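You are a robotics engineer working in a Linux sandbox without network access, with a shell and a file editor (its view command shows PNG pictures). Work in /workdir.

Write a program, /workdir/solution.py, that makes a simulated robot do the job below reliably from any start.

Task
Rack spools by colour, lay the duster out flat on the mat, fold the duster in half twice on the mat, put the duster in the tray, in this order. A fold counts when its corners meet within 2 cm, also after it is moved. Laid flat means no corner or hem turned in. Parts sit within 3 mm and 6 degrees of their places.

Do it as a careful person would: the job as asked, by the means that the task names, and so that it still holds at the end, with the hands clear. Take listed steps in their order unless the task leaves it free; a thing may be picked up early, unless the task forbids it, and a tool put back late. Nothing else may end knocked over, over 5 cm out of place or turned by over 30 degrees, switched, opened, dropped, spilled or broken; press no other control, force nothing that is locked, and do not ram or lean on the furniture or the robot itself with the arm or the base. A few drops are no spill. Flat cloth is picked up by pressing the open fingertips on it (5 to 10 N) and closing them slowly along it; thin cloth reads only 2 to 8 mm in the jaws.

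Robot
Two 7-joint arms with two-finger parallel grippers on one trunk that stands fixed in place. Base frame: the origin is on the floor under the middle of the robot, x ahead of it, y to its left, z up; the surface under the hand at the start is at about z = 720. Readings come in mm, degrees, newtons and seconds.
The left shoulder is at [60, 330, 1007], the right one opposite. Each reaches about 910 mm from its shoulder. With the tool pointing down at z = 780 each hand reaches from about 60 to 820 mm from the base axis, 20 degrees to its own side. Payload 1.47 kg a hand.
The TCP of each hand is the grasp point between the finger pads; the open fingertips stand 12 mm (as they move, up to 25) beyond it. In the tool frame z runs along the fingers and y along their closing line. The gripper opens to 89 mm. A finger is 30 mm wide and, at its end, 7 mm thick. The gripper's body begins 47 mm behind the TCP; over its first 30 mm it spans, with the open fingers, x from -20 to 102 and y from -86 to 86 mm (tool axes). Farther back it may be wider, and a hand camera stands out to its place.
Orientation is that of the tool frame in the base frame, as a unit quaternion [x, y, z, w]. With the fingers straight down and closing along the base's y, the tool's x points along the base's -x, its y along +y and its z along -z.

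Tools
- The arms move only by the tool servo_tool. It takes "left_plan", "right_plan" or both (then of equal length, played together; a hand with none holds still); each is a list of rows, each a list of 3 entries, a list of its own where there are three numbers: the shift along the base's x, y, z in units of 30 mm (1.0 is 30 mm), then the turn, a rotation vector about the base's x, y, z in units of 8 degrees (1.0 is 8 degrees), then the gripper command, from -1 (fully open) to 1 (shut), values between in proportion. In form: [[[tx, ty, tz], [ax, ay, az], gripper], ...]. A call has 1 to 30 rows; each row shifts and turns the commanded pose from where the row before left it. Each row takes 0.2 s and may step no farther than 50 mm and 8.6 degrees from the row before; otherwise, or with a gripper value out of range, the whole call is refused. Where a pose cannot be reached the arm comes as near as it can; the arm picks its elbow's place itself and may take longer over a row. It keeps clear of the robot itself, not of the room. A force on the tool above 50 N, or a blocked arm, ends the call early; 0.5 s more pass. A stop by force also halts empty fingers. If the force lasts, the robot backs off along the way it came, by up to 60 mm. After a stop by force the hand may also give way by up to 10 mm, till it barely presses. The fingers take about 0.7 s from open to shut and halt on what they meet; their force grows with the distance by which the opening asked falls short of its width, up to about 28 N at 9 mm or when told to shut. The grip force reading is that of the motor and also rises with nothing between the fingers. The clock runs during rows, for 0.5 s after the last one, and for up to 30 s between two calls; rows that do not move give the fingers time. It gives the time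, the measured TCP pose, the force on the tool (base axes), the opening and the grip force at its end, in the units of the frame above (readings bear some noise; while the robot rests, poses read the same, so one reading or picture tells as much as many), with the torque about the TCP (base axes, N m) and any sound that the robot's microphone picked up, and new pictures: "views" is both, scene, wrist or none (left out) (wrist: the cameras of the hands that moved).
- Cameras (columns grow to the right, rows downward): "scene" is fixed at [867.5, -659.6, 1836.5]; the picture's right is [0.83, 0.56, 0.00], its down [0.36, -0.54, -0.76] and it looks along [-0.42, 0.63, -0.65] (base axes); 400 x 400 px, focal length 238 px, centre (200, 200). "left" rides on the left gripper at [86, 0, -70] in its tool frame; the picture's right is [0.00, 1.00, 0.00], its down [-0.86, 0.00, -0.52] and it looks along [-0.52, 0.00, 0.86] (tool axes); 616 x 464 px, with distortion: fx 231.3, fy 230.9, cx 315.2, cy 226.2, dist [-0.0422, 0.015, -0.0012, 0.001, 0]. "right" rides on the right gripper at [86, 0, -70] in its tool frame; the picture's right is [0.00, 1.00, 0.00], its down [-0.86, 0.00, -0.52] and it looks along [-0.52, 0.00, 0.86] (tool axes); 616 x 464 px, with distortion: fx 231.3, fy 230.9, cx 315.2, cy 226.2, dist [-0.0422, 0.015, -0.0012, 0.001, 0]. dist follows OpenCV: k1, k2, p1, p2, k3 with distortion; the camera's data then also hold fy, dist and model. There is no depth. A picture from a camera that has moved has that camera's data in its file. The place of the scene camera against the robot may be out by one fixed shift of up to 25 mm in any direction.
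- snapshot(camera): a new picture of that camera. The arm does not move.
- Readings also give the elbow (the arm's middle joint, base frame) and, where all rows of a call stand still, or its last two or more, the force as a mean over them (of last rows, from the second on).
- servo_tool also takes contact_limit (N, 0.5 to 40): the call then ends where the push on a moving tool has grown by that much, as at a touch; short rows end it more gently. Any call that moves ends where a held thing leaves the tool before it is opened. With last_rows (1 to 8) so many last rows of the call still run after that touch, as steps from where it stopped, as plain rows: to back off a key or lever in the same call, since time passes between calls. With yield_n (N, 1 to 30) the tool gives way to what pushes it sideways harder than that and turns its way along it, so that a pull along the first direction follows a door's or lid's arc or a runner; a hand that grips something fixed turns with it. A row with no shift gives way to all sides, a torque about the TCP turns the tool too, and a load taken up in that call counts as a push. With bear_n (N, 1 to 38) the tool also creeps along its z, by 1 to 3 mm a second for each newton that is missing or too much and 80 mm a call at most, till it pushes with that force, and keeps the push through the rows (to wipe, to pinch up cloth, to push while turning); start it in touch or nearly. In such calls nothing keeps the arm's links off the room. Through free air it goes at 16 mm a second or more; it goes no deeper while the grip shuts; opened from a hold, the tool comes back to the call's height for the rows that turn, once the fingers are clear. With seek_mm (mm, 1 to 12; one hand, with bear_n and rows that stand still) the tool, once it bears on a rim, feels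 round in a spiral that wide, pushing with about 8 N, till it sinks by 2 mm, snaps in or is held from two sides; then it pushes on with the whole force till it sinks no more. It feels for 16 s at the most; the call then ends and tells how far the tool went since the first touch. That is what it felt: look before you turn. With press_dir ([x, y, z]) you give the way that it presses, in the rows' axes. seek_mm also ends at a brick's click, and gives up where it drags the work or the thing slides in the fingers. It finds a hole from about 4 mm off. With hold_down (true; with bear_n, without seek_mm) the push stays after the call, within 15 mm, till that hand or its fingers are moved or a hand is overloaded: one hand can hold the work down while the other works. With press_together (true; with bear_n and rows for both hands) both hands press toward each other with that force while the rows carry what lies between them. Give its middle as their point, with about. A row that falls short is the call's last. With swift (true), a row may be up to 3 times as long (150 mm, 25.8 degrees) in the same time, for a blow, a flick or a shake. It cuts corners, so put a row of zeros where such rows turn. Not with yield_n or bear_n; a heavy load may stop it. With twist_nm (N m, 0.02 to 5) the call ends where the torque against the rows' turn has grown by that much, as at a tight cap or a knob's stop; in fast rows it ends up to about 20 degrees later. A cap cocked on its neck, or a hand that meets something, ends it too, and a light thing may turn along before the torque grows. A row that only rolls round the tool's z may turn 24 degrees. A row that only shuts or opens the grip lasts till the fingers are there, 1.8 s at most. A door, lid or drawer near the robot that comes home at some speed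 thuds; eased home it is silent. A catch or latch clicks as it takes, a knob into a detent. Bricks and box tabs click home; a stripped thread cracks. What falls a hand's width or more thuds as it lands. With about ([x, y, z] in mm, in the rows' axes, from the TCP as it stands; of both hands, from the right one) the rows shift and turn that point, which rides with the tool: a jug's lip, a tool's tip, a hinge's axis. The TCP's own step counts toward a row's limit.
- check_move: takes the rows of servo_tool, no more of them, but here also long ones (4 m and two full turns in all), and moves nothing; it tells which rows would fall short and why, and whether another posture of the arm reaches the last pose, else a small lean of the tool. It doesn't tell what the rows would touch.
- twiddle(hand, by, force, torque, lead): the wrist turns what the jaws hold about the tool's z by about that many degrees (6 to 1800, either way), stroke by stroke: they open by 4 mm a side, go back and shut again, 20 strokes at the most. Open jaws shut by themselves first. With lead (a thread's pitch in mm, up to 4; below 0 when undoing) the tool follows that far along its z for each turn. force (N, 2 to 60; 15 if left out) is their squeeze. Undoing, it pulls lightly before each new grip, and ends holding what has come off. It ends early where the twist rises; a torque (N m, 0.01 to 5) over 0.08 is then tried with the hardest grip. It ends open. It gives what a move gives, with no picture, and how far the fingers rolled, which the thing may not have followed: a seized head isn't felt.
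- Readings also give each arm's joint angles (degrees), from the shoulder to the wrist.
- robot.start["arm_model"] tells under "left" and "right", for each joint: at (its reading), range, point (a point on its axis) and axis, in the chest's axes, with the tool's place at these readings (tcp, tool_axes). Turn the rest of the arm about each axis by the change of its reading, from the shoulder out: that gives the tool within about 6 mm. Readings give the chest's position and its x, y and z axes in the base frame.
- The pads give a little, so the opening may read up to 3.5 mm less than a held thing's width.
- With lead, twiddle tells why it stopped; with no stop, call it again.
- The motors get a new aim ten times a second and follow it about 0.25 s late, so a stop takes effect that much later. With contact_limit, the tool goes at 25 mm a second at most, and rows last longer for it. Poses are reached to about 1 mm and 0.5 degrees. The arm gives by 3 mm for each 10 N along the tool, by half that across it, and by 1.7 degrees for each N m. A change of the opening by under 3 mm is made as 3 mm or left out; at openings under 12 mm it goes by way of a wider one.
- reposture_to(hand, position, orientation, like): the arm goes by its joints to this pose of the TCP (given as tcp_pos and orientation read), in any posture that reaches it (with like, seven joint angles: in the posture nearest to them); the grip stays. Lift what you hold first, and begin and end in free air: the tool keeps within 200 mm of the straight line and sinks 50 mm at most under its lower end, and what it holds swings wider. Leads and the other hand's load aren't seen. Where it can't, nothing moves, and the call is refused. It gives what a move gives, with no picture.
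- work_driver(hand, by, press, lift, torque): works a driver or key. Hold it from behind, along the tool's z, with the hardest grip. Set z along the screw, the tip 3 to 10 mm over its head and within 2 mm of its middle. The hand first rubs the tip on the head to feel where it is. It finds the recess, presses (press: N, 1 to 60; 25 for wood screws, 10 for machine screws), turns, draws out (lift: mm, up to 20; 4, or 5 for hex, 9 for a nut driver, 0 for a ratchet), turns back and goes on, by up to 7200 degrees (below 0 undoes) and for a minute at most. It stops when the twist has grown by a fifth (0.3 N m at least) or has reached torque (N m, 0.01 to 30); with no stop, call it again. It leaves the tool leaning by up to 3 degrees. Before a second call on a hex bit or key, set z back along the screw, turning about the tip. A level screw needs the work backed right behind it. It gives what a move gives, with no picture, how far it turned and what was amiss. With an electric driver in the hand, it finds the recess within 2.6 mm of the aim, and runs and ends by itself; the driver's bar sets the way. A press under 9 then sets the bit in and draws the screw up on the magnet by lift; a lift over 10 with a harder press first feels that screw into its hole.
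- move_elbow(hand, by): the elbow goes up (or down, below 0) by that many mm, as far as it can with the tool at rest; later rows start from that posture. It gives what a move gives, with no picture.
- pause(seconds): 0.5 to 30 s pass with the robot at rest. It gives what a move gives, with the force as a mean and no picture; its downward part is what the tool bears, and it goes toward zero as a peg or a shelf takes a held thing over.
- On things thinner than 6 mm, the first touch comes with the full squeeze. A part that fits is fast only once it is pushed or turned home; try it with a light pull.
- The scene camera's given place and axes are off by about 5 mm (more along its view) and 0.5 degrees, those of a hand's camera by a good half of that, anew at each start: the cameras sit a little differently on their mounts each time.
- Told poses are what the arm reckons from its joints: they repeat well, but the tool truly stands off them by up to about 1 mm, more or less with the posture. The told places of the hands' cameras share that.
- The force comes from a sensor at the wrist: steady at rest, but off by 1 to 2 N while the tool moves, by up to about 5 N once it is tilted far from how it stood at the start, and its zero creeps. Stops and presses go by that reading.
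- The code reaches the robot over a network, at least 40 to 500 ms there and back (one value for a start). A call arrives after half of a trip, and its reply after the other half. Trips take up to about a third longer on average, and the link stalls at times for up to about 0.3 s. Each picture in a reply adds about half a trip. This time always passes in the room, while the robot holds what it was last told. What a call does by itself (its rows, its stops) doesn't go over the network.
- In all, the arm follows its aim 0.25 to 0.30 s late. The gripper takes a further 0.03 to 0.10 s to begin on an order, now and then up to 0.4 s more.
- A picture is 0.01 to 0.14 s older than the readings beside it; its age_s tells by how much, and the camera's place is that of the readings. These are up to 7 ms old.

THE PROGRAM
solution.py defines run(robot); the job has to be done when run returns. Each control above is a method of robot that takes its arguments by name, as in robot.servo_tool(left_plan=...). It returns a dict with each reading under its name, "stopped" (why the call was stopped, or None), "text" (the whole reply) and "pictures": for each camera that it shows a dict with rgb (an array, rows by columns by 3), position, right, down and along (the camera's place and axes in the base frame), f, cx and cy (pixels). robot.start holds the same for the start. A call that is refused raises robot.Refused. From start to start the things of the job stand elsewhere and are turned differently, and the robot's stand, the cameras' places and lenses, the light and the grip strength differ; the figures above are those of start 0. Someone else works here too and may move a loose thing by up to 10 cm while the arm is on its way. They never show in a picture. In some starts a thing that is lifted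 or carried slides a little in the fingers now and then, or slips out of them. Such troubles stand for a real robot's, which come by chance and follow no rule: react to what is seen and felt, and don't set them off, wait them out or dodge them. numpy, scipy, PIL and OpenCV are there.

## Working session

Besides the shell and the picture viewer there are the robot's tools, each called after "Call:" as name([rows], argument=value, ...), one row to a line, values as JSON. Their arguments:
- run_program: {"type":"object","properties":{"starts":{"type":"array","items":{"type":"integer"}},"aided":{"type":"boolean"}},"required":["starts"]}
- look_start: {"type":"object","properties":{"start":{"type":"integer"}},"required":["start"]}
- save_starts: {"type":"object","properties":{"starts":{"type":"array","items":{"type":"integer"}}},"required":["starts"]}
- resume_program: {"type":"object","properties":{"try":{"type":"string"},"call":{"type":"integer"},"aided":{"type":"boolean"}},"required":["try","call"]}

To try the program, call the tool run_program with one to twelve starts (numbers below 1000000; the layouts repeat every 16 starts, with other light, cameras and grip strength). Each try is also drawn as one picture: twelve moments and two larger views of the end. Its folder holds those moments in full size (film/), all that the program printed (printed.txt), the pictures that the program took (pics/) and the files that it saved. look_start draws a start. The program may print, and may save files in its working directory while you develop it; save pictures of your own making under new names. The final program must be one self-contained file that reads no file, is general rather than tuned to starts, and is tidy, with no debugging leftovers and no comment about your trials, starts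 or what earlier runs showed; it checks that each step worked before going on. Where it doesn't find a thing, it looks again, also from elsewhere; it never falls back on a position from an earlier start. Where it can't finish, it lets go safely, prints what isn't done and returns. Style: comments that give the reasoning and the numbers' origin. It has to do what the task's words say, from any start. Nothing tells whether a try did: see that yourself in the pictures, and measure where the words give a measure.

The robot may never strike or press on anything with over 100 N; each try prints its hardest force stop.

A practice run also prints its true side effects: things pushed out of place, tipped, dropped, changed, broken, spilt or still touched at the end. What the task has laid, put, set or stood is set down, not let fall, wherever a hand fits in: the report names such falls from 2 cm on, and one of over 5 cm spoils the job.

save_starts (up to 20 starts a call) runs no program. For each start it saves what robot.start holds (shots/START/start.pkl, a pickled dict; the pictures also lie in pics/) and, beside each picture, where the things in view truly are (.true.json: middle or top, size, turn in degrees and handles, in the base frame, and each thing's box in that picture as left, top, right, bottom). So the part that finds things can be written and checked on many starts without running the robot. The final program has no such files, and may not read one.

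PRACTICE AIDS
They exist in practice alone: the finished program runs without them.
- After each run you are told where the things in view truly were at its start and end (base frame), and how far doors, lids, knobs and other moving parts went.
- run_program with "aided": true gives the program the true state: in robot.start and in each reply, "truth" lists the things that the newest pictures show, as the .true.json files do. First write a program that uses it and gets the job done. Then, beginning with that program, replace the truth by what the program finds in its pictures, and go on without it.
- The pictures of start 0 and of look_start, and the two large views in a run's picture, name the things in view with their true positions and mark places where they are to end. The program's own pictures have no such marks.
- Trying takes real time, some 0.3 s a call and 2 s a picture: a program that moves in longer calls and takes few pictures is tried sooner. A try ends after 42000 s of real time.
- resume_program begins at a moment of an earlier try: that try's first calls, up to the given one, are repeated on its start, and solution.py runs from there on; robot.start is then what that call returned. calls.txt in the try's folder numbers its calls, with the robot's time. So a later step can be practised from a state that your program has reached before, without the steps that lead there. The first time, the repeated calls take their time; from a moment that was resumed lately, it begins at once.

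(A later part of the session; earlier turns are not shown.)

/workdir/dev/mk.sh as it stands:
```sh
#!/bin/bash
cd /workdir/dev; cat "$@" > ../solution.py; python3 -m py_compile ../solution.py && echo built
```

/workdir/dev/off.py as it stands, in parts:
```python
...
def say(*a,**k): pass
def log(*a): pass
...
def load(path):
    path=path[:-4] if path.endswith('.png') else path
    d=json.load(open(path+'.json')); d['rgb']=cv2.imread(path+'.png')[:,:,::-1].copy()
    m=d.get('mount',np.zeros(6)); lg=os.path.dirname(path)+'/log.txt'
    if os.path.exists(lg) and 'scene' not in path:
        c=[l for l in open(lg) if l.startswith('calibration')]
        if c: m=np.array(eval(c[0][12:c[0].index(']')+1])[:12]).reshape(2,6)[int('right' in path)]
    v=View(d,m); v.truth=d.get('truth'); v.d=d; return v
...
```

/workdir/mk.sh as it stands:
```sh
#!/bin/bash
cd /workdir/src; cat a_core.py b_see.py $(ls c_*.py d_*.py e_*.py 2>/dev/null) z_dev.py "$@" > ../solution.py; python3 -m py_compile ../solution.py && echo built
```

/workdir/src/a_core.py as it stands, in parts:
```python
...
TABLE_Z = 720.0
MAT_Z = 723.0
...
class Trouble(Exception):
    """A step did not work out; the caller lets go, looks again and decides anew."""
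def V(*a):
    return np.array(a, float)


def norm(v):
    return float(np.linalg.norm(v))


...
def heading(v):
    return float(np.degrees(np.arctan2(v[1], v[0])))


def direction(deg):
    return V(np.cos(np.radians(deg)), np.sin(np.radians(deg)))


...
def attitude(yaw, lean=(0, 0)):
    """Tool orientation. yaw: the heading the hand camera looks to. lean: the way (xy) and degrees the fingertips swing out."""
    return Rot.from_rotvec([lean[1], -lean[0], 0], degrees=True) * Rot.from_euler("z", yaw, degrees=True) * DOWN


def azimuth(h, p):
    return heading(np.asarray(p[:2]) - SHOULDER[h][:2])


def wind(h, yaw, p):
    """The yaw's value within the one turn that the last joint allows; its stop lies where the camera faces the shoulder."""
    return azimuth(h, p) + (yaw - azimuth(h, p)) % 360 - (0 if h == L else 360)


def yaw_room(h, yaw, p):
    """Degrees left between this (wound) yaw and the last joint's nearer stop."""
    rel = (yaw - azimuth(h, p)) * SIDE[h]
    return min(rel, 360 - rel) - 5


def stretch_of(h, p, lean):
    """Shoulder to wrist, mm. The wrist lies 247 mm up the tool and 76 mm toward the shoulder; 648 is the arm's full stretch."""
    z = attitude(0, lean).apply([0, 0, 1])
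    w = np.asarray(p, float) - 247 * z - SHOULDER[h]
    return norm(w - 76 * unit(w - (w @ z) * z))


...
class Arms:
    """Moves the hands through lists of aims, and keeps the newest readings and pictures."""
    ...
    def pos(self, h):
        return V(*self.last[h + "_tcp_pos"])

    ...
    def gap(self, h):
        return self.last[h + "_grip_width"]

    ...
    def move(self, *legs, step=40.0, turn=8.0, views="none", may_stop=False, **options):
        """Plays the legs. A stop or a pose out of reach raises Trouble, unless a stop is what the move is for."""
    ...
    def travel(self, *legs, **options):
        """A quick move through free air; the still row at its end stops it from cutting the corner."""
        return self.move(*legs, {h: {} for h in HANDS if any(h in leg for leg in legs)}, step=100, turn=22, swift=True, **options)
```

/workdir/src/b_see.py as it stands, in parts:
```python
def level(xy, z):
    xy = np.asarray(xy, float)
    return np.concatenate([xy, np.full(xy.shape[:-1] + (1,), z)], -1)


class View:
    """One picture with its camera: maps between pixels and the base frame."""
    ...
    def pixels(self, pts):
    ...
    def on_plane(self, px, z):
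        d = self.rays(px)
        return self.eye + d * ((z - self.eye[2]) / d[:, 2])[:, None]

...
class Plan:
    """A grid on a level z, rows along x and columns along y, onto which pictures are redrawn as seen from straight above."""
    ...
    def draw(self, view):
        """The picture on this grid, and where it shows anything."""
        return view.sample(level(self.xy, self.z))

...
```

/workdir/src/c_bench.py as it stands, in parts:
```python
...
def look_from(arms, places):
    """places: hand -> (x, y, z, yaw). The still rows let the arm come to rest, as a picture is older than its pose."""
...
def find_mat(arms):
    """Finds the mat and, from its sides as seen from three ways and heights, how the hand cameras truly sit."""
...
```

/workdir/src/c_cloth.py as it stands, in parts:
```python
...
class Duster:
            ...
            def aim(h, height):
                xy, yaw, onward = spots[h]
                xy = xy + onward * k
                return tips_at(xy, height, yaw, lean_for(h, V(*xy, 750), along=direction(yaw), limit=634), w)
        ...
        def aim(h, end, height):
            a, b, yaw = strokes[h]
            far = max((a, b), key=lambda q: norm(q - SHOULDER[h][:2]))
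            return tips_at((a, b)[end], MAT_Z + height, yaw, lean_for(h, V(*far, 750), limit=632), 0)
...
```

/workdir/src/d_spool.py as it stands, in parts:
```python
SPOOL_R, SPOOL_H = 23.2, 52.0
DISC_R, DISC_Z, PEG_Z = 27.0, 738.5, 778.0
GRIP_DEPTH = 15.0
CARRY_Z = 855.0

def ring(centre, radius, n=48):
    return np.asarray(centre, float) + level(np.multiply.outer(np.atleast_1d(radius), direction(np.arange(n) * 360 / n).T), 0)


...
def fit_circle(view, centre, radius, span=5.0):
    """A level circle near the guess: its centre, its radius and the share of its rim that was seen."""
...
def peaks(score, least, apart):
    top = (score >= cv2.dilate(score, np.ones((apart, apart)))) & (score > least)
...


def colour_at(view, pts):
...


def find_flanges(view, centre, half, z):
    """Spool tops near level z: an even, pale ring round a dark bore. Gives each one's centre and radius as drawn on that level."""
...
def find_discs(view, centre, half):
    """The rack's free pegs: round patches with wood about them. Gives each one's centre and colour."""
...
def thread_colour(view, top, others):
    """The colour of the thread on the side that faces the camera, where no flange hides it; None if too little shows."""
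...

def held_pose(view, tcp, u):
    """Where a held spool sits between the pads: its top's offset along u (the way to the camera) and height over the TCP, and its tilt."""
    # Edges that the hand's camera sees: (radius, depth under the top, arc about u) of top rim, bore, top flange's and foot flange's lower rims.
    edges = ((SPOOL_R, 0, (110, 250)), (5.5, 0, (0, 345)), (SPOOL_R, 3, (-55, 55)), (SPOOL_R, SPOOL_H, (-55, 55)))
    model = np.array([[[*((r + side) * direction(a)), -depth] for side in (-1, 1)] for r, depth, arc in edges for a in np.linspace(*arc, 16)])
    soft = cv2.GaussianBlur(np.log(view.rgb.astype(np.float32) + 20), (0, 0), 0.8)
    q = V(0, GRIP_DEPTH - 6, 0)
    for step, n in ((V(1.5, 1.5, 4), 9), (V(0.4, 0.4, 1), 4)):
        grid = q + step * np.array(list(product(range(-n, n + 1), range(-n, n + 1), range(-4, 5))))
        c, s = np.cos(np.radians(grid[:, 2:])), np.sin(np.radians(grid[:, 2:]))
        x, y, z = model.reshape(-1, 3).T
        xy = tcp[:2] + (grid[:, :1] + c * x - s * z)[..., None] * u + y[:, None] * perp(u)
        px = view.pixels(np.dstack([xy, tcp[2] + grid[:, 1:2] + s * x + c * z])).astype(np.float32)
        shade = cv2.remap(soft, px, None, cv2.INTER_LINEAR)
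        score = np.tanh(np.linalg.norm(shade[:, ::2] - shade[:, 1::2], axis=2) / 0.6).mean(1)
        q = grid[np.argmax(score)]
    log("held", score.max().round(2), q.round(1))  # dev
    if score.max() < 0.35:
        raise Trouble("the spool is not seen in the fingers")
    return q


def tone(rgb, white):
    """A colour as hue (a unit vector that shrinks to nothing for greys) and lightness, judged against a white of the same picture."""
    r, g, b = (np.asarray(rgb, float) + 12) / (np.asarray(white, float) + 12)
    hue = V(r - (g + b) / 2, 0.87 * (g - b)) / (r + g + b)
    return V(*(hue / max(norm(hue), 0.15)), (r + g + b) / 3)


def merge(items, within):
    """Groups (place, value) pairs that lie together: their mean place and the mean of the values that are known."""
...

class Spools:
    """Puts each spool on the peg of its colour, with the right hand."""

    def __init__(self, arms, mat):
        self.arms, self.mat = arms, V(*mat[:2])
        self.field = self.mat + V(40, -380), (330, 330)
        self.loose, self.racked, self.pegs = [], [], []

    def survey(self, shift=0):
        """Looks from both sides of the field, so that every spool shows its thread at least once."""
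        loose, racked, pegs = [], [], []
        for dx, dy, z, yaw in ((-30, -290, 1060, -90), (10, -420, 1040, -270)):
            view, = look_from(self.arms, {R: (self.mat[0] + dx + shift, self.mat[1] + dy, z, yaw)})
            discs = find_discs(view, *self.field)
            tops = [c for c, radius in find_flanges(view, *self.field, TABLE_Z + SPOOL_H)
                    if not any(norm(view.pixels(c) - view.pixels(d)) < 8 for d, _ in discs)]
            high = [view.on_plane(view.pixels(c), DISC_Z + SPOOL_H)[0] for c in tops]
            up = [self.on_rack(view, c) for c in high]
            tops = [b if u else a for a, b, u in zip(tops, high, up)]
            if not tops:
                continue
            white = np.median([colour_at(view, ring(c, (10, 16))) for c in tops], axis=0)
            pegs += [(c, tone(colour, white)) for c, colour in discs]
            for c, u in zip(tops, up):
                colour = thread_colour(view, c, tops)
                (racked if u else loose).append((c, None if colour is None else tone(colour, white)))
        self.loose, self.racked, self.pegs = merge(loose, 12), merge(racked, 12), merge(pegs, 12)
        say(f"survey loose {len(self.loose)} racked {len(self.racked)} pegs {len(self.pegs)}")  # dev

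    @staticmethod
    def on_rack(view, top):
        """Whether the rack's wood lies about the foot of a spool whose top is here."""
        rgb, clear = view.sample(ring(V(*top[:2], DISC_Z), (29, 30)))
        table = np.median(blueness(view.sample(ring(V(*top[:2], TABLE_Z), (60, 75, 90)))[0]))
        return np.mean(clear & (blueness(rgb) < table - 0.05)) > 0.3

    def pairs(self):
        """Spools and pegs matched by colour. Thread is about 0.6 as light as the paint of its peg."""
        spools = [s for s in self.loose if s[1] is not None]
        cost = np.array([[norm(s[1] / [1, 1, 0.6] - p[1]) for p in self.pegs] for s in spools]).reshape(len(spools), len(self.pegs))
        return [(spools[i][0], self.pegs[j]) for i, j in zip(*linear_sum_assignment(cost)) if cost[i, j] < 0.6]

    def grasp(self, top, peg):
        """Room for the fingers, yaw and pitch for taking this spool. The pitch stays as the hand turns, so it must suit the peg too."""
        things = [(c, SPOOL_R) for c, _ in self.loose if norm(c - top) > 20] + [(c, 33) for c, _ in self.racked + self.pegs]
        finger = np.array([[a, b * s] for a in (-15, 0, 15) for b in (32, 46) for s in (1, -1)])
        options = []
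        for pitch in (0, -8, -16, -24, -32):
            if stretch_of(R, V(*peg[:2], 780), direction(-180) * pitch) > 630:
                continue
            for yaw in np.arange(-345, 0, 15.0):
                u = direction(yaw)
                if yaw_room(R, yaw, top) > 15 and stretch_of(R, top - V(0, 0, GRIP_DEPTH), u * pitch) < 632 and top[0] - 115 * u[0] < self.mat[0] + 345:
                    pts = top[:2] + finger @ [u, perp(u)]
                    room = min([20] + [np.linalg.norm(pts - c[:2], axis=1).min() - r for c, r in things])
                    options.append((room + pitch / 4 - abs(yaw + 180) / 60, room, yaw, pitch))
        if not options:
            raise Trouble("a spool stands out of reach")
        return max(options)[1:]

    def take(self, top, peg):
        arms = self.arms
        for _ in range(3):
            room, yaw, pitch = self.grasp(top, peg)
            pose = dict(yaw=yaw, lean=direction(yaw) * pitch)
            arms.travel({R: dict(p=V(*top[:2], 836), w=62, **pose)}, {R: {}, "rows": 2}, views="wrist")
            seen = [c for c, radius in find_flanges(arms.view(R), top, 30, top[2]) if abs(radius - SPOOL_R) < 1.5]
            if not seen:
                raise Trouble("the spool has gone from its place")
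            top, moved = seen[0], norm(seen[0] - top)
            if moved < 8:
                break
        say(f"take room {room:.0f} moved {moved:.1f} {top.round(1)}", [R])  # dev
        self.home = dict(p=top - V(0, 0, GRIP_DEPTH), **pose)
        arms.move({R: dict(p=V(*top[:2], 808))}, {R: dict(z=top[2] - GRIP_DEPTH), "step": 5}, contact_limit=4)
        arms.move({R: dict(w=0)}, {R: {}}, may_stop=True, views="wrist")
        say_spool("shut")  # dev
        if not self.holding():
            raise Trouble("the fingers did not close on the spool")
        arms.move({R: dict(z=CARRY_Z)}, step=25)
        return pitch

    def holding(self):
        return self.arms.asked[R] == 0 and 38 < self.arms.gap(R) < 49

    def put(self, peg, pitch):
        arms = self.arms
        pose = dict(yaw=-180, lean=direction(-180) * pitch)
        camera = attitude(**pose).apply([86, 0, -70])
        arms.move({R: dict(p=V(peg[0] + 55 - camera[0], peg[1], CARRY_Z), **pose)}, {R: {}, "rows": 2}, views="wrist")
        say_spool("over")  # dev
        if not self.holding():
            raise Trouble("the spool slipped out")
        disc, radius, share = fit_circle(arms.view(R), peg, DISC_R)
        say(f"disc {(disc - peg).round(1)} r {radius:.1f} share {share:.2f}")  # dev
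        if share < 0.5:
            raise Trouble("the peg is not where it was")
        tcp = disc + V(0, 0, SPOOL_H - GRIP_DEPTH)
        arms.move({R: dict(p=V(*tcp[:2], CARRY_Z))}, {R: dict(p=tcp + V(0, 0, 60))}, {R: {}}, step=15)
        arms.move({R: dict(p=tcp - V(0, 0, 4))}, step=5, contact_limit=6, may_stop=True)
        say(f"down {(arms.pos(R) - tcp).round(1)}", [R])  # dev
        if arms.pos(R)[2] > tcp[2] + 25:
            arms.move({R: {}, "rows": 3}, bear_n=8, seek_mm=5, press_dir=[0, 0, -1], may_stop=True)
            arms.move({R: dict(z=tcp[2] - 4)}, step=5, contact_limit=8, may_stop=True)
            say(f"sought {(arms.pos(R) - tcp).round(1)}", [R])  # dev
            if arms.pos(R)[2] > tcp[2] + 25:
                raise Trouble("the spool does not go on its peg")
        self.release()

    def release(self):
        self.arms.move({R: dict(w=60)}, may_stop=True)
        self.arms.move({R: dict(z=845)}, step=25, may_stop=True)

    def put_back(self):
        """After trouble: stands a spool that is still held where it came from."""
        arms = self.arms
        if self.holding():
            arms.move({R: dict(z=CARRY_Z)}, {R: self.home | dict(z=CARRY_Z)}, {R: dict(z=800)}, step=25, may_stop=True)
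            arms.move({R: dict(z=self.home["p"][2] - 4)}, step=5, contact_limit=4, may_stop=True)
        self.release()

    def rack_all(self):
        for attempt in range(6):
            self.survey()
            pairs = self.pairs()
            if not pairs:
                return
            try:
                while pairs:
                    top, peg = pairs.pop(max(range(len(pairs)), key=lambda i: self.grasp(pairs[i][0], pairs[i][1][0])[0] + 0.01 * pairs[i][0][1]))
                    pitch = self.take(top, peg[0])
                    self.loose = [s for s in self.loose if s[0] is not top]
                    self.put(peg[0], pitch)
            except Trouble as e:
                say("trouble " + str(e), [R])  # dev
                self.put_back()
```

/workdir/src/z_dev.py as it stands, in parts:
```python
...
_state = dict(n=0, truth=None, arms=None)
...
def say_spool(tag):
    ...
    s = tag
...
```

View /workdir/dev/v/a.png

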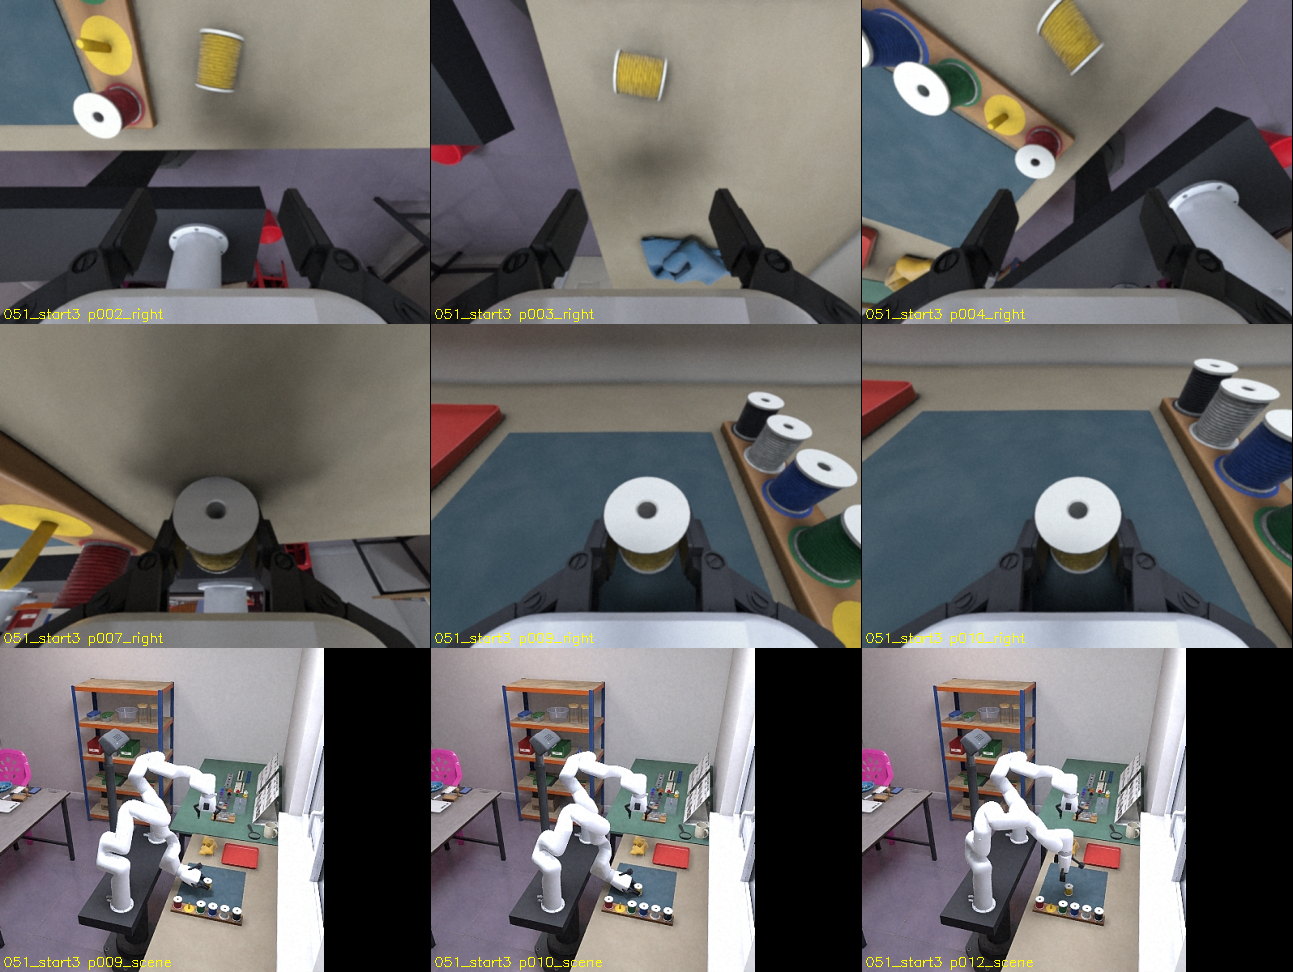

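```bash
cd /workdir; python3 - <<'E'
s=open('src/d_spool.py').read()
a=s.index("def held_pose"); b=s.index("def tone")
s=s[:a]+'''def find_lying(view, centre, half, z, step):
    """Spools on their side with the axis at level z: even thread between two pale rims. Gives score, centre and heading, best first."""
    soft = cv2.GaussianBlur(view.rgb, (0, 0), 0.7).astype(np.float32)
    layers = np.dstack([soft, cv2.dilate(soft.min(2), np.ones((2, 2)))])
    # Rows of three points over the top: the middle of each flange's rim, then the thread, which lies 2.5 mm deeper.
    model = np.array([[a, *(r * direction(up))] for a, r in ((-24.5, 22.5), (24.5, 22.5), (-17, 20), (-6, 20), (6, 20), (17, 20)) for up in (55, 90, 125)])
    plan = Plan(centre, half, z + 20, step)
    rgb, clear = plan.draw(view)
    wide = Plan(centre, 200, z, 10).draw(view)
    odd = clear & (np.linalg.norm(rgb - np.median(wide[0][wide[1]], axis=0), axis=2) > 20)
    if not odd.any():
        return []
    score, axis = np.zeros(odd.shape, np.float32), np.zeros(odd.shape)
    for turn in np.arange(0, 180, 4 * step):
        pts = level(plan.xy[odd][:30000], z)[:, None] + Rot.from_euler("z", turn, degrees=True).apply(model)
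        got = cv2.remap(layers, view.pixels(pts).astype(np.float32), None, cv2.INTER_LINEAR)
        rim, thread = got[:, :6, 3].reshape(-1, 2, 3).mean(2).min(1), got[:, 6:, :3]
        new = np.zeros_like(score)
        new.flat[np.flatnonzero(odd)[:30000]] = (rim - thread.min(2).mean(1) - 2 * thread.std(1).mean(1)) / (rim + 60)
        score, axis = np.maximum(score, new), np.where(new > score, turn, axis)
    found = []
    for c, r in peaks(score, 0.08, int(30 / step)):
        good = (np.linalg.norm(plan.xy - plan.xy[r, c], axis=2) < 14) & (score > 0.8 * score[r, c])
        found.append((score[r, c], V(*plan.xy[good].mean(0), z), heading(direction(2 * axis[good]).sum(1)) / 2))
    return found


'''+s[b:]
a=s.index("class Spools")
s=s[:a]+'''class Spools:
    """Puts each spool on the peg of its colour, with the right hand."""

    def __init__(self, arms, mat):
        self.arms, self.mat = arms, V(*mat[:2])
        self.field = self.mat + V(40, -290), (330, 420)
        self.loose, self.racked, self.pegs, self.views = [], [], [], []
        self.home = None

    def survey(self, shift=(0, 0)):
        """Looks from both sides of the field, so that every spool shows its thread at least once."""
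        tops, discs, self.views = [], [], []
        for dx, dy, yaw in ((-50, -280, -90), (40, -380, -270)):
            view, = look_from(self.arms, {R: (*(self.mat + V(dx, dy) + shift), 1050, yaw)})
            self.views.append(view)
            seen = find_discs(view, *self.field)
            here = []
            for c, radius in find_flanges(view, *self.field, TABLE_Z + SPOOL_H):
                # A top at the rack's height is 18 mm nearer and so looks 1.3 mm wider than one over the table.
                c = view.on_plane(view.pixels(c), (DISC_Z if radius > SPOOL_R + 0.85 else self.floor(c, False)) + SPOOL_H)[0]
                # The white disc with its peg looks like a top too.
                if self.on_peg(c) or not any(norm(view.pixels(c) - view.pixels(d)) < 8 for d, _ in seen):
                    here.append(c)
            if here:
                white = np.median([colour_at(view, ring(c, (10, 16))) for c in here], axis=0)
                discs += [(c, tone(colour, white)) for c, colour in seen]
                tops += [(c, None if (colour := thread_colour(view, c, here)) is None else tone(colour, white)) for c in here]
        tops = merge(tops, 12)
        marks = merge(discs + [(V(*c[:2], DISC_Z), None) for c, _ in tops if c[2] > DISC_Z + SPOOL_H - 5], 12)
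        marks.sort(key=lambda m: m[0][0])
        if len(marks) > len(self.pegs) and not self.racked:
            self.pegs = [m for m in marks if m[1] is not None]
        elif len(marks) == len(self.pegs):
            self.pegs = [(m[0], p[1]) for m, p in zip(marks, self.pegs)]
        self.racked = [c for c, _ in tops if self.on_peg(c)]
        self.loose = [t for t in tops if not self.on_peg(t[0])]
        say(f"survey loose {len(self.loose)} racked {len(self.racked)} pegs {len(self.pegs)} marks {len(marks)}")  # dev

    def floor(self, p, rack=True):
        """The height of what a spool would rest on at this place."""
        if rack and any(norm(c[:2] - p[:2]) < 38 for c, _ in self.pegs):
            return DISC_Z
        return MAT_Z if max(abs(p[:2] - self.mat)) < 180 else TABLE_Z

    def on_peg(self, top):
        return any(norm(top - c - V(0, 0, SPOOL_H)) < 9 for c, _ in self.pegs)

    def free_pegs(self):
        return [p for p in self.pegs if not any(norm((c - p[0])[:2]) < 12 for c in self.racked)]

    def pairs(self):
        """Spools and pegs matched by colour. Thread is about 0.6 as light as the paint of its peg."""
        spools, pegs = [s for s in self.loose if s[1] is not None], self.free_pegs()
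        cost = np.array([[norm(s[1] / [1, 1, 0.6] - p[1]) for p in pegs] for s in spools]).reshape(len(spools), len(pegs))
        return [(spools[i][0], pegs[j][0]) for i, j in zip(*linear_sum_assignment(cost)) if cost[i, j] < 0.6]

    def room(self, p, yaw, pitch, w=62):
        """How far the open hand stays from the other things when its TCP is at p; below 0 if it touches one or can't get there."""
        lean = direction(yaw) * pitch
        wrist = p + attitude(yaw, lean).apply([0, 0, -150])
        camera = p + attitude(yaw, lean).apply([115, 0, -60])
        if yaw_room(R, yaw, p) < 15 or stretch_of(R, p, lean) > 632 or max(wrist[0] + 45, camera[0]) > self.mat[0] + 345:
            return -99.0
        fingers = [[x, (w / 2 + out) * s, z] for x in (-15, 0, 15) for s in (1, -1) for out, z in ((0, 22), (8, 22), (15, 0), (26, -25))]
        hand = p + attitude(yaw, lean).apply(fingers + [[x, y, -47] for x in (-20, 40, 102) for y in (-40, 0, 40)])
        things = [(c, SPOOL_R) for c in self.racked + [c for c, _ in self.loose] if norm((c - p)[:2]) > 20]
        things += [(c, 34) for c, _ in self.pegs] + [(V(*c[:2], PEG_Z), 4) for c, _ in self.pegs]
        return min([15.0] + [np.where(hand[:, 2] < c[2] + 3, np.linalg.norm(hand[:, :2] - c[:2], axis=1), 99).min() - r for c, r in things])

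    def grasp(self, top, peg):
        """Room, yaw and pitch for taking a standing spool. The pitch stays as the hand turns, so it must suit the peg too."""
        pitches = [a for a in (0, -8, -16, -24, -32) if stretch_of(R, V(*peg[:2], 780), V(-a, 0)) < 630]
        options = [(self.room(top - V(0, 0, GRIP_DEPTH), yaw, pitch), yaw, pitch) for pitch in pitches for yaw in np.arange(-360, 30, 15.0)]
        return max(options, key=lambda o: o[0] + o[2] / 4 - abs(o[1] + 180) / 60, default=(-99.0, 0, 0))

    def holding(self):
        return self.arms.asked[R] == 0 and 38 < self.arms.gap(R) < 56

    def seize(self, p, yaw, pitch):
        """Comes straight down from above, feeling for anything in the way, shuts and lifts."""
        arms = self.arms
        self.home = dict(p=p, yaw=yaw, lean=direction(yaw) * pitch)
        arms.move({R: dict(p=V(*p[:2], max(p[2] + 50, 815)))})
        arms.move({R: dict(p=p)}, step=5, contact_limit=4)
        arms.move({R: dict(w=0)}, may_stop=True)
        if not self.holding():
            raise Trouble("the fingers did not close on the spool")
        arms.move({R: dict(z=CARRY_Z)}, step=25)

    def take(self, top, peg):
        """Looks once more from just above the spool, since it may have been moved, and takes it. Gives the hand's pitch."""
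        for _ in range(3):
            room, yaw, pitch = self.grasp(top, peg)
            if room < -8:
                raise Trouble("the hand can't get at a spool")
            self.arms.travel({R: dict(p=V(*top[:2], top[2] + 64), yaw=yaw, lean=direction(yaw) * pitch, w=62)}, {R: {}, "rows": 2}, views="wrist")
            seen = [c for c, radius in find_flanges(self.arms.view(R), top, 18, top[2]) if abs(radius - SPOOL_R) < 1.5]
            if not seen:
                break
            top, moved = seen[0], norm(seen[0] - top)
            say(f"take room {room:.0f} moved {moved:.1f} {top.round(1)}", [R])  # dev
            if moved < 8:
                self.seize(top - V(0, 0, GRIP_DEPTH), yaw, pitch)
                return pitch
        raise Trouble("a spool has gone from its place")

    def put(self, peg, pitch):
        """Sights the peg past the spool, with the fingers closing across the rack, and lowers the spool until it stands."""
        arms = self.arms
        pose = dict(yaw=-180, lean=V(-pitch, 0))
        camera = attitude(**pose).apply([86, 0, -70])
        arms.move({R: dict(p=V(peg[0] + 60 - camera[0], peg[1], CARRY_Z), **pose)}, {R: {}, "rows": 2}, views="wrist")
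        say_spool("over")  # dev
        disc, _, share = fit_circle(arms.view(R), peg, DISC_R)
        if not self.holding() or share < 0.5:
            raise Trouble("the spool has slipped out or its peg is not where it was")
        seat = disc + V(0, 0, SPOOL_H - GRIP_DEPTH)
        arms.move({R: dict(p=V(*seat[:2], CARRY_Z))}, {R: {}}, step=15)
        for _ in range(3):
            # A spool that has slid in the fingers stands sooner, but by 39 mm it would be out of them; on the peg's top it stops 40 mm high.
            arms.move({R: dict(z=seat[2] - 4)}, step=5, contact_limit=6, may_stop=True)
            say(f"down {(arms.pos(R) - seat).round(1)}")  # dev
            if not self.holding():
                break
            if arms.pos(R)[2] < seat[2] + 36:
                self.release()
                self.racked.append(disc + V(0, 0, SPOOL_H))
                return
            arms.move({R: {}, "rows": 3}, bear_n=8, seek_mm=5, press_dir=[0, 0, -1], may_stop=True)
        raise Trouble("a spool does not go on its peg")

    def set_down(self, aim):
        """Carries the spool to above this pose, and lowers it until it rests."""
        self.arms.move({R: dict(z=CARRY_Z)}, {R: aim | dict(z=CARRY_Z)}, {R: dict(z=aim["p"][2] + 45)}, step=25)
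        self.arms.move({R: dict(z=aim["p"][2] - 8)}, step=5, contact_limit=4, may_stop=True)
        self.release()

    def release(self):
        arms = self.arms
        arms.move({R: dict(w=min(max(arms.gap(R) + 16, 60), 70))}, may_stop=True)
        arms.move({R: dict(z=max(arms.pos(R)[2], 845))}, step=25, may_stop=True)

    def fallen(self):
        """A spool that lies on its side: whatever looks like one in the survey is checked from straight above."""
        standing = [c - V(0, 0, d) for c in self.racked + [c for c, _ in self.loose] for d in (0, 26, 52)]
        maybe = [(score, c) for view in self.views for score, c, _ in find_lying(view, *self.field, TABLE_Z + 22.5, 3.0)
                 if all(norm(view.pixels(c) - view.pixels(s)) > 12 for s in standing)]
        log("maybe", [(round(float(s), 2), c[:2].round().tolist()) for s, c in maybe])  # dev
        for c, score in sorted(merge([(c, score) for score, c in maybe], 25), key=lambda m: -m[1])[:4]:
            for _ in range(2):
                yaw = azimuth(R, c) - 180
                view, = look_from(self.arms, {R: (*(c[:2] + 70 * direction(yaw)), 890, yaw)})
                found = find_lying(view, c, 30, self.floor(c) + 22.5, 1.0)
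                log("close", c.round(), [(round(float(s), 2), p.round(1).tolist(), round(a)) for s, p, a in found[:2]])  # dev
                if not found or found[0][0] < 0.15:
                    break
                if norm((found[0][1] - c)[:2]) < 12:
                    return found[0][1:]
                c = found[0][1]
        return None

    def stand_up(self, centre, axis):
        """Takes a lying spool and stands it on the empty mat, or just lays it there if only a grip by its ends finds room.

        With the camera side down the hand may lean 20 degrees before it meets the table, with it up 68; the two make a quarter turn.
        """
        p = centre + V(0, 0, 10)
        options = [(self.room(p, yaw, pitch, w) - cost, yaw, pitch, w, along) for along, pitch, w, cost in ((0, 20, 62, 0), (0, 0, 62, 9), (90, 0, 70, 9))
                   for yaw in wind(R, axis + along + V(0, 180), p)]
        _, yaw, pitch, w, along = max(options)
        say(f"stand {[round(o[0]) for o in options]}")  # dev
        if self.room(p, yaw, pitch, w) < -8:
            raise Trouble("the hand can't get at a fallen spool")
        self.arms.travel({R: dict(p=V(*p[:2], 850), yaw=yaw, lean=direction(yaw) * pitch, w=w)})
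        self.seize(p, yaw, pitch)
        spots = [V(max(self.mat[0] - 110, 470) + dx, self.mat[1] + dy, MAT_Z + 28) for dy in (-70, 40) for dx in (0, 100)]
        spot = max(spots, key=lambda s: min([130] + [norm((c - s)[:2]) for c, _ in self.loose]))
        self.set_down(dict(p=spot, yaw=along - 180, lean=V(68 if pitch else 0, 0)))

    def rack_all(self):
        """True once a survey shows a spool on every peg. Each round of trouble starts from a new survey, from a new place."""
        for attempt in range(12):
            try:
                self.survey(direction(137 * attempt) * 45 * (attempt > 1))
                pairs = self.pairs()
                if self.pegs and not self.free_pegs() and not self.loose:
                    return True
                if not pairs and (lying := self.fallen()):
                    self.stand_up(*lying)
                while pairs:
                    top, peg = pairs.pop(max(range(len(pairs)), key=lambda i: self.grasp(*pairs[i])[0] + 0.01 * pairs[i][0][1]))
                    pitch = self.take(top, peg)
                    self.loose = [s for s in self.loose if s[0] is not top]
                    self.put(peg, pitch)
            except Trouble as trouble:
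                say("trouble " + str(trouble), [R])  # dev
                self.clear_hand()
        return False

    def clear_hand(self):
        """After trouble: a spool that is still held goes back to where it came from."""
        try:
            if self.holding():
                self.set_down(self.home)
        except Trouble:
            pass
        self.release()
'''
s=s.replace("CARRY_Z = 855.0","CARRY_Z = 868.0")
open('src/d_spool.py','w').write(s)
s=open('src/b_see.py').read().replace("dv < 28","dv < 35")
open('src/b_see.py','w').write(s)
E
cat > src/r5.py <<'E'


def run(robot):
    arms = Arms(robot)
    _state["arms"] = arms
    m = find_mat(arms)
    arms.travel({L: dict(p=V(m[0] - 100, m[1] + 300, 1000), yaw=270, lean=(0, 0))})
    S = Spools(arms, m)
    S.survey()
    rng = np.random.default_rng(int(m[0] + m[1] + 500))
    for top, peg in S.pairs():
        p = top - V(0, 0, 15)
        room, yaw = max((S.room(p, y, 0) + rng.random() * 3, y) for y in np.arange(-330, -30, 15.0))
        if room < 0: continue
        arms.travel({R: dict(p=V(*p[:2], 840), yaw=yaw, lean=(0, 0), w=62)})
        try:
            S.seize(p, yaw, 0)
            arms.move({R: dict(z=800)}, {R: dict(lean=direction(yaw) * -58)}, may_stop=True)
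        except Trouble as e:
            say("prep " + str(e))
        arms.move({R: dict(w=70)}, may_stop=True)
        arms.move({R: dict(z=880)}, {R: dict(lean=(0, 0))}, may_stop=True)
    say("PREPARED")
    say(str(S.rack_all()))
E
./mk.sh r5.py; cat > dev/t5.py <<'E'
exec(open('/workdir/dev/off.py').read())
import time
for f in ['051_start3/p002','051_start3/p003','051_start3/p004']:
    v=load('runs/'+f+'_right.png'); v=View(v.d,V(1.67, 0.94, 3.01, 0.41, 0.06, 0.2)); t=time.time(); print(find_lying(v,V(390,-370),30,742.5,1.0),time.time()-t)
for f in ['050_start3/p070','050_start3/p071','050_start3/p050']:
    v=load('runs/'+f+'_right.png'); t=time.time(); print([(round(float(s),2),c[:2].round().tolist(),round(a)) for s,c,a in find_lying(v,V(540,-315),(330,420),742.5,3.0)],time.time()-t)
E
python3 dev/t5.py
```

```text
built
[(np.float32(0.48057818), array([ 394.03846154, -375.34615385,  742.5       ]), -9.691818719477743)] 0.26146793365478516
[(np.float32(0.48008925), array([ 395.77777778, -375.74074074,  742.5       ]), -9.480694325026784)] 0.24326181411743164
[(np.float32(0.48366967), array([ 395.125, -371.625,  742.5  ]), -7.000001487687321)] 0.2338113784790039
[(0.3, [398.0, -369.0], -12), (0.15, [270.0, -158.0], 36), (0.13, [508.0, -290.0], 0), (0.11, [644.0, -222.0], 0), (0.11, [578.0, -291.0], 0), (0.09, [414.0, -252.0], 72), (0.09, [352.0, -185.0], -76)] 0.4448812007904053
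[(0.31, [275.0, -307.0], 48), (0.31, [394.0, -377.0], -9), (0.21, [639.0, -188.0], 18), (0.16, [362.0, 64.0], 31), (0.15, [656.0, -266.0], -18), (0.15, [210.0, -448.0], 72), (0.15, [572.0, -190.0], 0), (0.15, [504.0, -192.0], 0), (0.14, [357.0, -264.0], 36), (0.11, [282.0, -270.0], -84), (0.11, [638.0, 61.0], -48), (0.1, [274.0, -255.0], -66), (0.1, [480.0, -267.0], 12), (0.08, [210.0, -285.0], -20), (0.08, [538.0, -272.0], 18)] 0.6900222301483154
[(0.3, [397.0, -373.0], -12), (0.29, [459.0, -298.0], 72), (0.19, [357.0, -255.0], -88), (0.15, [270.0, -159.0], 40), (0.14, [508.0, -291.0], 0), (0.13, [633.0, -252.0], 0), (0.1, [417.0, -254.0], 24), (0.1, [507.0, -225.0], 0), (0.1, [351.0, -186.0], -78), (0.09, [272.0, -189.0], 0)] 0.5002269744873047
```

```bash
cd /workdir; python3 - <<'E'
s=open('src/d_spool.py').read()
s=s.replace("self.field = self.mat + V(40, -290), (330, 420)","self.field = self.mat + V(55, -240), (275, 420)")
s=s.replace("for attempt in range(12):","for attempt in range(16):")
open('src/d_spool.py','w').write(s)
E
./mk.sh r5.py
```

```text
built
```

Call:
run_program(starts=[6,2], aided=true)

```text
start 6: the program ran to its end; ended at 619 s after 289 calls; force stops 0; side effects: spool yellow on the floor; picture: runs/052_start6/film.png
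truly, at the start (base frame, mm): spool middle [538.0, -297.0, 746.0], turned 76.0 degrees; spool middle [386.0, -131.0, 746.0], turned 117.0 degrees; spool middle [701.0, -138.0, 746.0], turned -4.0 degrees; spool middle [538.0, -93.0, 746.0], turned -4.0 degrees; spool middle [434.0, -238.0, 746.0], turned 172.0 degrees; spool middle [615.0, -104.0, 746.0], turned -5.0 degrees; duster middle [411.0, 517.0, 736.0], its own corners [[448.0, 635.0, 721.0], [405.0, 545.0, 721.0], [372.0, 500.0, 722.0], [468.0, 520.0, 721.0]], 27% lying open; mat top [550.0, 225.0, 723.0], turned -90.0 degrees; duster tray top [680.0, 550.0, 724.0], turned -90.0 degrees; spool rack middle [555.0, -5.0, 749.0], turned -90.0 degrees; tray middle [680.0, 550.0, 731.0], turned -90.0 degrees
truly, at the end (base frame, mm): spool middle [566.0, -244.0, 743.0], turned -102.0 degrees; spool middle [888.0, -924.0, 23.0], turned 152.0 degrees; spool middle [524.0, -4.0, 764.0], turned -41.0 degrees; spool middle [586.0, -4.0, 764.0], turned -159.0 degrees; spool middle [648.0, -4.0, 764.0], turned -56.0 degrees; spool middle [704.0, -93.0, 746.0], turned -179.0 degrees; duster middle [411.0, 517.0, 736.0], its own corners [[448.0, 635.0, 721.0], [405.0, 545.0, 721.0], [372.0, 500.0, 722.0], [468.0, 520.0, 721.0]], 27% lying open; mat top [550.0, 225.0, 723.0], turned -90.0 degrees; spool rack middle [555.0, -4.0, 749.0], turned -90.0 degrees; tray middle [680.0, 550.0, 731.0], turned -90.0 degrees

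start 2: the program crashed; ended at 37 s after 15 calls; force stops 0; side effects: none; picture: runs/052_start2/film.png
truly, at the start (base frame, mm): spool middle [562.0, -565.0, 746.0], turned 124.0 degrees; spool middle [540.0, -404.0, 746.0], turned 77.0 degrees; spool middle [751.0, -514.0, 746.0], turned 25.0 degrees; spool middle [634.0, -402.0, 746.0], turned 117.0 degrees; spool middle [551.0, -484.0, 746.0], turned 31.0 degrees; spool middle [758.0, -404.0, 746.0], turned -158.0 degrees; duster middle [507.0, 302.0, 739.0], its own corners [[547.0, 394.0, 721.0], [494.0, 308.0, 721.0], [549.0, 285.0, 727.0], [549.0, 359.0, 721.0]], 28% lying open; mat top [650.0, -75.0, 723.0], turned -90.0 degrees; duster tray top [780.0, 250.0, 724.0], turned -90.0 degrees
truly, at the end (base frame, mm): spool middle [562.0, -565.0, 746.0], turned 124.0 degrees; spool middle [540.0, -404.0, 746.0], turned 77.0 degrees; spool middle [751.0, -514.0, 746.0], turned 25.0 degrees; spool middle [646.0, -409.0, 743.0], turned 133.0 degrees; spool middle [551.0, -484.0, 746.0], turned 31.0 degrees; spool middle [758.0, -404.0, 746.0], turned -158.0 degrees; duster middle [507.0, 302.0, 739.0], its own corners [[547.0, 394.0, 721.0], [494.0, 308.0, 721.0], [549.0, 285.0, 727.0], [549.0, 359.0, 721.0]], 28% lying open; mat top [650.0, -75.0, 723.0], turned -90.0 degrees; spool rack middle [655.0, -305.0, 749.0], turned -90.0 degrees; tray middle [780.0, 250.0, 731.0], turned -90.0 degrees
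Traceback (most recent call last):
  File "solution.py", line 1061, in run
    arms.move({R: dict(z=880)}, {R: dict(lean=(0, 0))}, may_stop=True)
    ~~~~~~~~~^^^^^^^^^^^^^^^^^^^^^^^^^^^^^^^^^^^^^^^^^^^^^^^^^^^^^^^^^
  File "solution.py", line 180, in move
    raise Trouble(reply["stopped"] or "out of reach")
<run_path>.Trouble: out of reach
```

```bash
cd /workdir; for s in 6 2; do echo == $s; sed -n '/PREPARED/,$p' runs/052_start$s/log.txt | grep -v "^\[.*\(shut\|take\|disc\|over\)\|^calib\|changed by as much" | cut -c1-170 | cut -d'|' -f1; done
```

```text
== 6
[55 t=119] PREPARED
[57 t=124] survey loose 4 racked 0 pegs 6 marks 6
[65 t=142] down [-0.5 -0.  -0.3]
   ! 73 right hand out of reach, approached as far as the arm can: row 6 (row 6: joint 1 at its end (1 is at the shoulder); short by 4.0 mm and 0.0 degrees)
[73 t=155] trouble out of reach 
[81 t=172] survey loose 3 racked 1 pegs 6 marks 6
   ! 87 right hand out of reach, approached as far as the arm can: row 6 (row 6: joint 1 at its end (1 is at the shoulder); short by 5.0 mm and 0.0 degrees)
[87 t=185] trouble out of reach 
   ! 88 heard: thud stopped in row 12 (right hand): the held thing left the tool; the commanded pose is now the measured one
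[92 t=197] survey loose 3 racked 1 pegs 6 marks 6
   ! 98 right hand out of reach, approached as far as the arm can: row 7 (row 7: joint 1 at its end (1 is at the shoulder); short by 4.0 mm and 0.0 degrees)
[98 t=210] trouble out of reach 
[106 t=228] survey loose 3 racked 1 pegs 6 marks 6
   ! 112 right hand out of reach, approached as far as the arm can: row 6 (row 6: joint 1 at its end (1 is at the shoulder); short by 4.0 mm and 0.0 degrees)
[112 t=239] trouble out of reach 
[120 t=256] survey loose 3 racked 1 pegs 6 marks 6
   ! 126 right hand out of reach, approached as far as the arm can: row 6 (row 6: joint 1 at its end (1 is at the shoulder); short by 4.0 mm and 0.0 degrees)
[126 t=268] trouble out of reach 
[134 t=285] survey loose 3 racked 1 pegs 6 marks 6
   ! 140 right hand out of reach, approached as far as the arm can: row 6 (row 6: joint 1 at its end (1 is at the shoulder); short by 4.0 mm and 0.0 degrees)
[140 t=296] trouble out of reach 
[148 t=313] survey loose 3 racked 1 pegs 6 marks 6
   ! 154 right hand out of reach, approached as far as the arm can: row 6 (row 6: joint 1 at its end (1 is at the shoulder); short by 4.0 mm and 0.0 degrees)
[154 t=326] trouble out of reach 
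[162 t=343] survey loose 3 racked 1 pegs 6 marks 7
   ! 169 right hand out of reach, approached as far as the arm can: row 1 (row 1: joint 1 at its end (1 is at the shoulder); short by 11.0 mm and 0.0 degrees)
[169 t=356] trouble out of reach 
[177 t=373] survey loose 3 racked 1 pegs 6 marks 6
   ! 183 right hand out of reach, approached as far as the arm can: row 6 (row 6: joint 1 at its end (1 is at the shoulder); short by 4.0 mm and 0.0 degrees)
[183 t=385] trouble out of reach 
[191 t=403] survey loose 3 racked 1 pegs 6 marks 6
   ! 198 right hand out of reach, approached as far as the arm can: row 1 (row 1: joint 1 at its end (1 is at the shoulder); short by 8.0 mm and 0.0 degrees)
[198 t=416] trouble out of reach 
[206 t=433] survey loose 3 racked 1 pegs 6 marks 6
   ! 212 right hand out of reach, approached as far as the arm can: row 6 (row 6: joint 1 at its end (1 is at the shoulder); short by 4.0 mm and 0.0 degrees)
[212 t=445] trouble out of reach 
[220 t=461] survey loose 3 racked 1 pegs 6 marks 6
   ! 227 right hand out of reach, approached as far as the arm can: row 1 (row 1: joint 1 at its end (1 is at the shoulder); short by 11.0 mm and 0.0 degrees)
[227 t=476] trouble out of reach 
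[235 t=493] survey loose 3 racked 1 pegs 6 marks 6
   ! 241 right hand out of reach, approached as far as the arm can: row 6 (row 6: joint 1 at its end (1 is at the shoulder); short by 4.0 mm and 0.0 degrees)
[241 t=505] trouble out of reach 
   ! 242 heard: thud stopped in row 14 (right hand): the held thing left the tool; the commanded pose is now the measured one
[246 t=517] survey loose 2 racked 1 pegs 6 marks 6
[254 t=536] down [-0.8  0.4 -0.7]
[264 t=556] down [ 0.4  0.1 -1.3]
[268 t=565] survey loose 0 racked 3 pegs 6 marks 6
maybe [(0.48, [559.0, -140.0]), (0.39, [567.0, -233.0]), (0.2, [404.0, -0.0]), (0.13, [562.0, -45.0]), (0.11, [398.0, 70.0]), (0.09, [687.0, 70.0]), (0.09, [701.0, -0.0])
close [ 558. -148.  742.] [(0.55, [558.3, -151.3, 742.5], -2)]
[269 t=569] stand [15, 15, 6, 6, 6, 6]
   ! 275 right hand out of reach, approached as far as the arm can: row 27 (row 27: joint 1 at its end (1 is at the shoulder); short by 11.0 mm and 6.0 degrees)
[275 t=586] trouble out of reach 
   ! 276 stopped in row 29 (right hand): the held thing left the tool; the commanded pose is now the measured one
[280 t=601] survey loose 0 racked 3 pegs 6 marks 6
maybe [(0.52, [733.0, -136.0]), (0.42, [567.0, -234.0]), (0.21, [405.0, -4.0]), (0.1, [464.0, -5.0]), (0.08, [560.0, -35.0]), (0.48, [563.0, -245.0]), (0.47, [725.0, -149
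close [ 729. -142.  742.] [(0.55, [731.0, -136.0, 742.5], -17)]
[281 t=606] stand [15, -99, 6, 6, 6, 6]
   ! 287 heard: thud stopped in row 5 (right hand): the held thing left the tool; the commanded pose is now the measured one
[287 t=617] trouble stopped in row 5 (right hand): the held thing left the tool; the commanded pose is now the measured one 
[289 t=619] False
== 2
```

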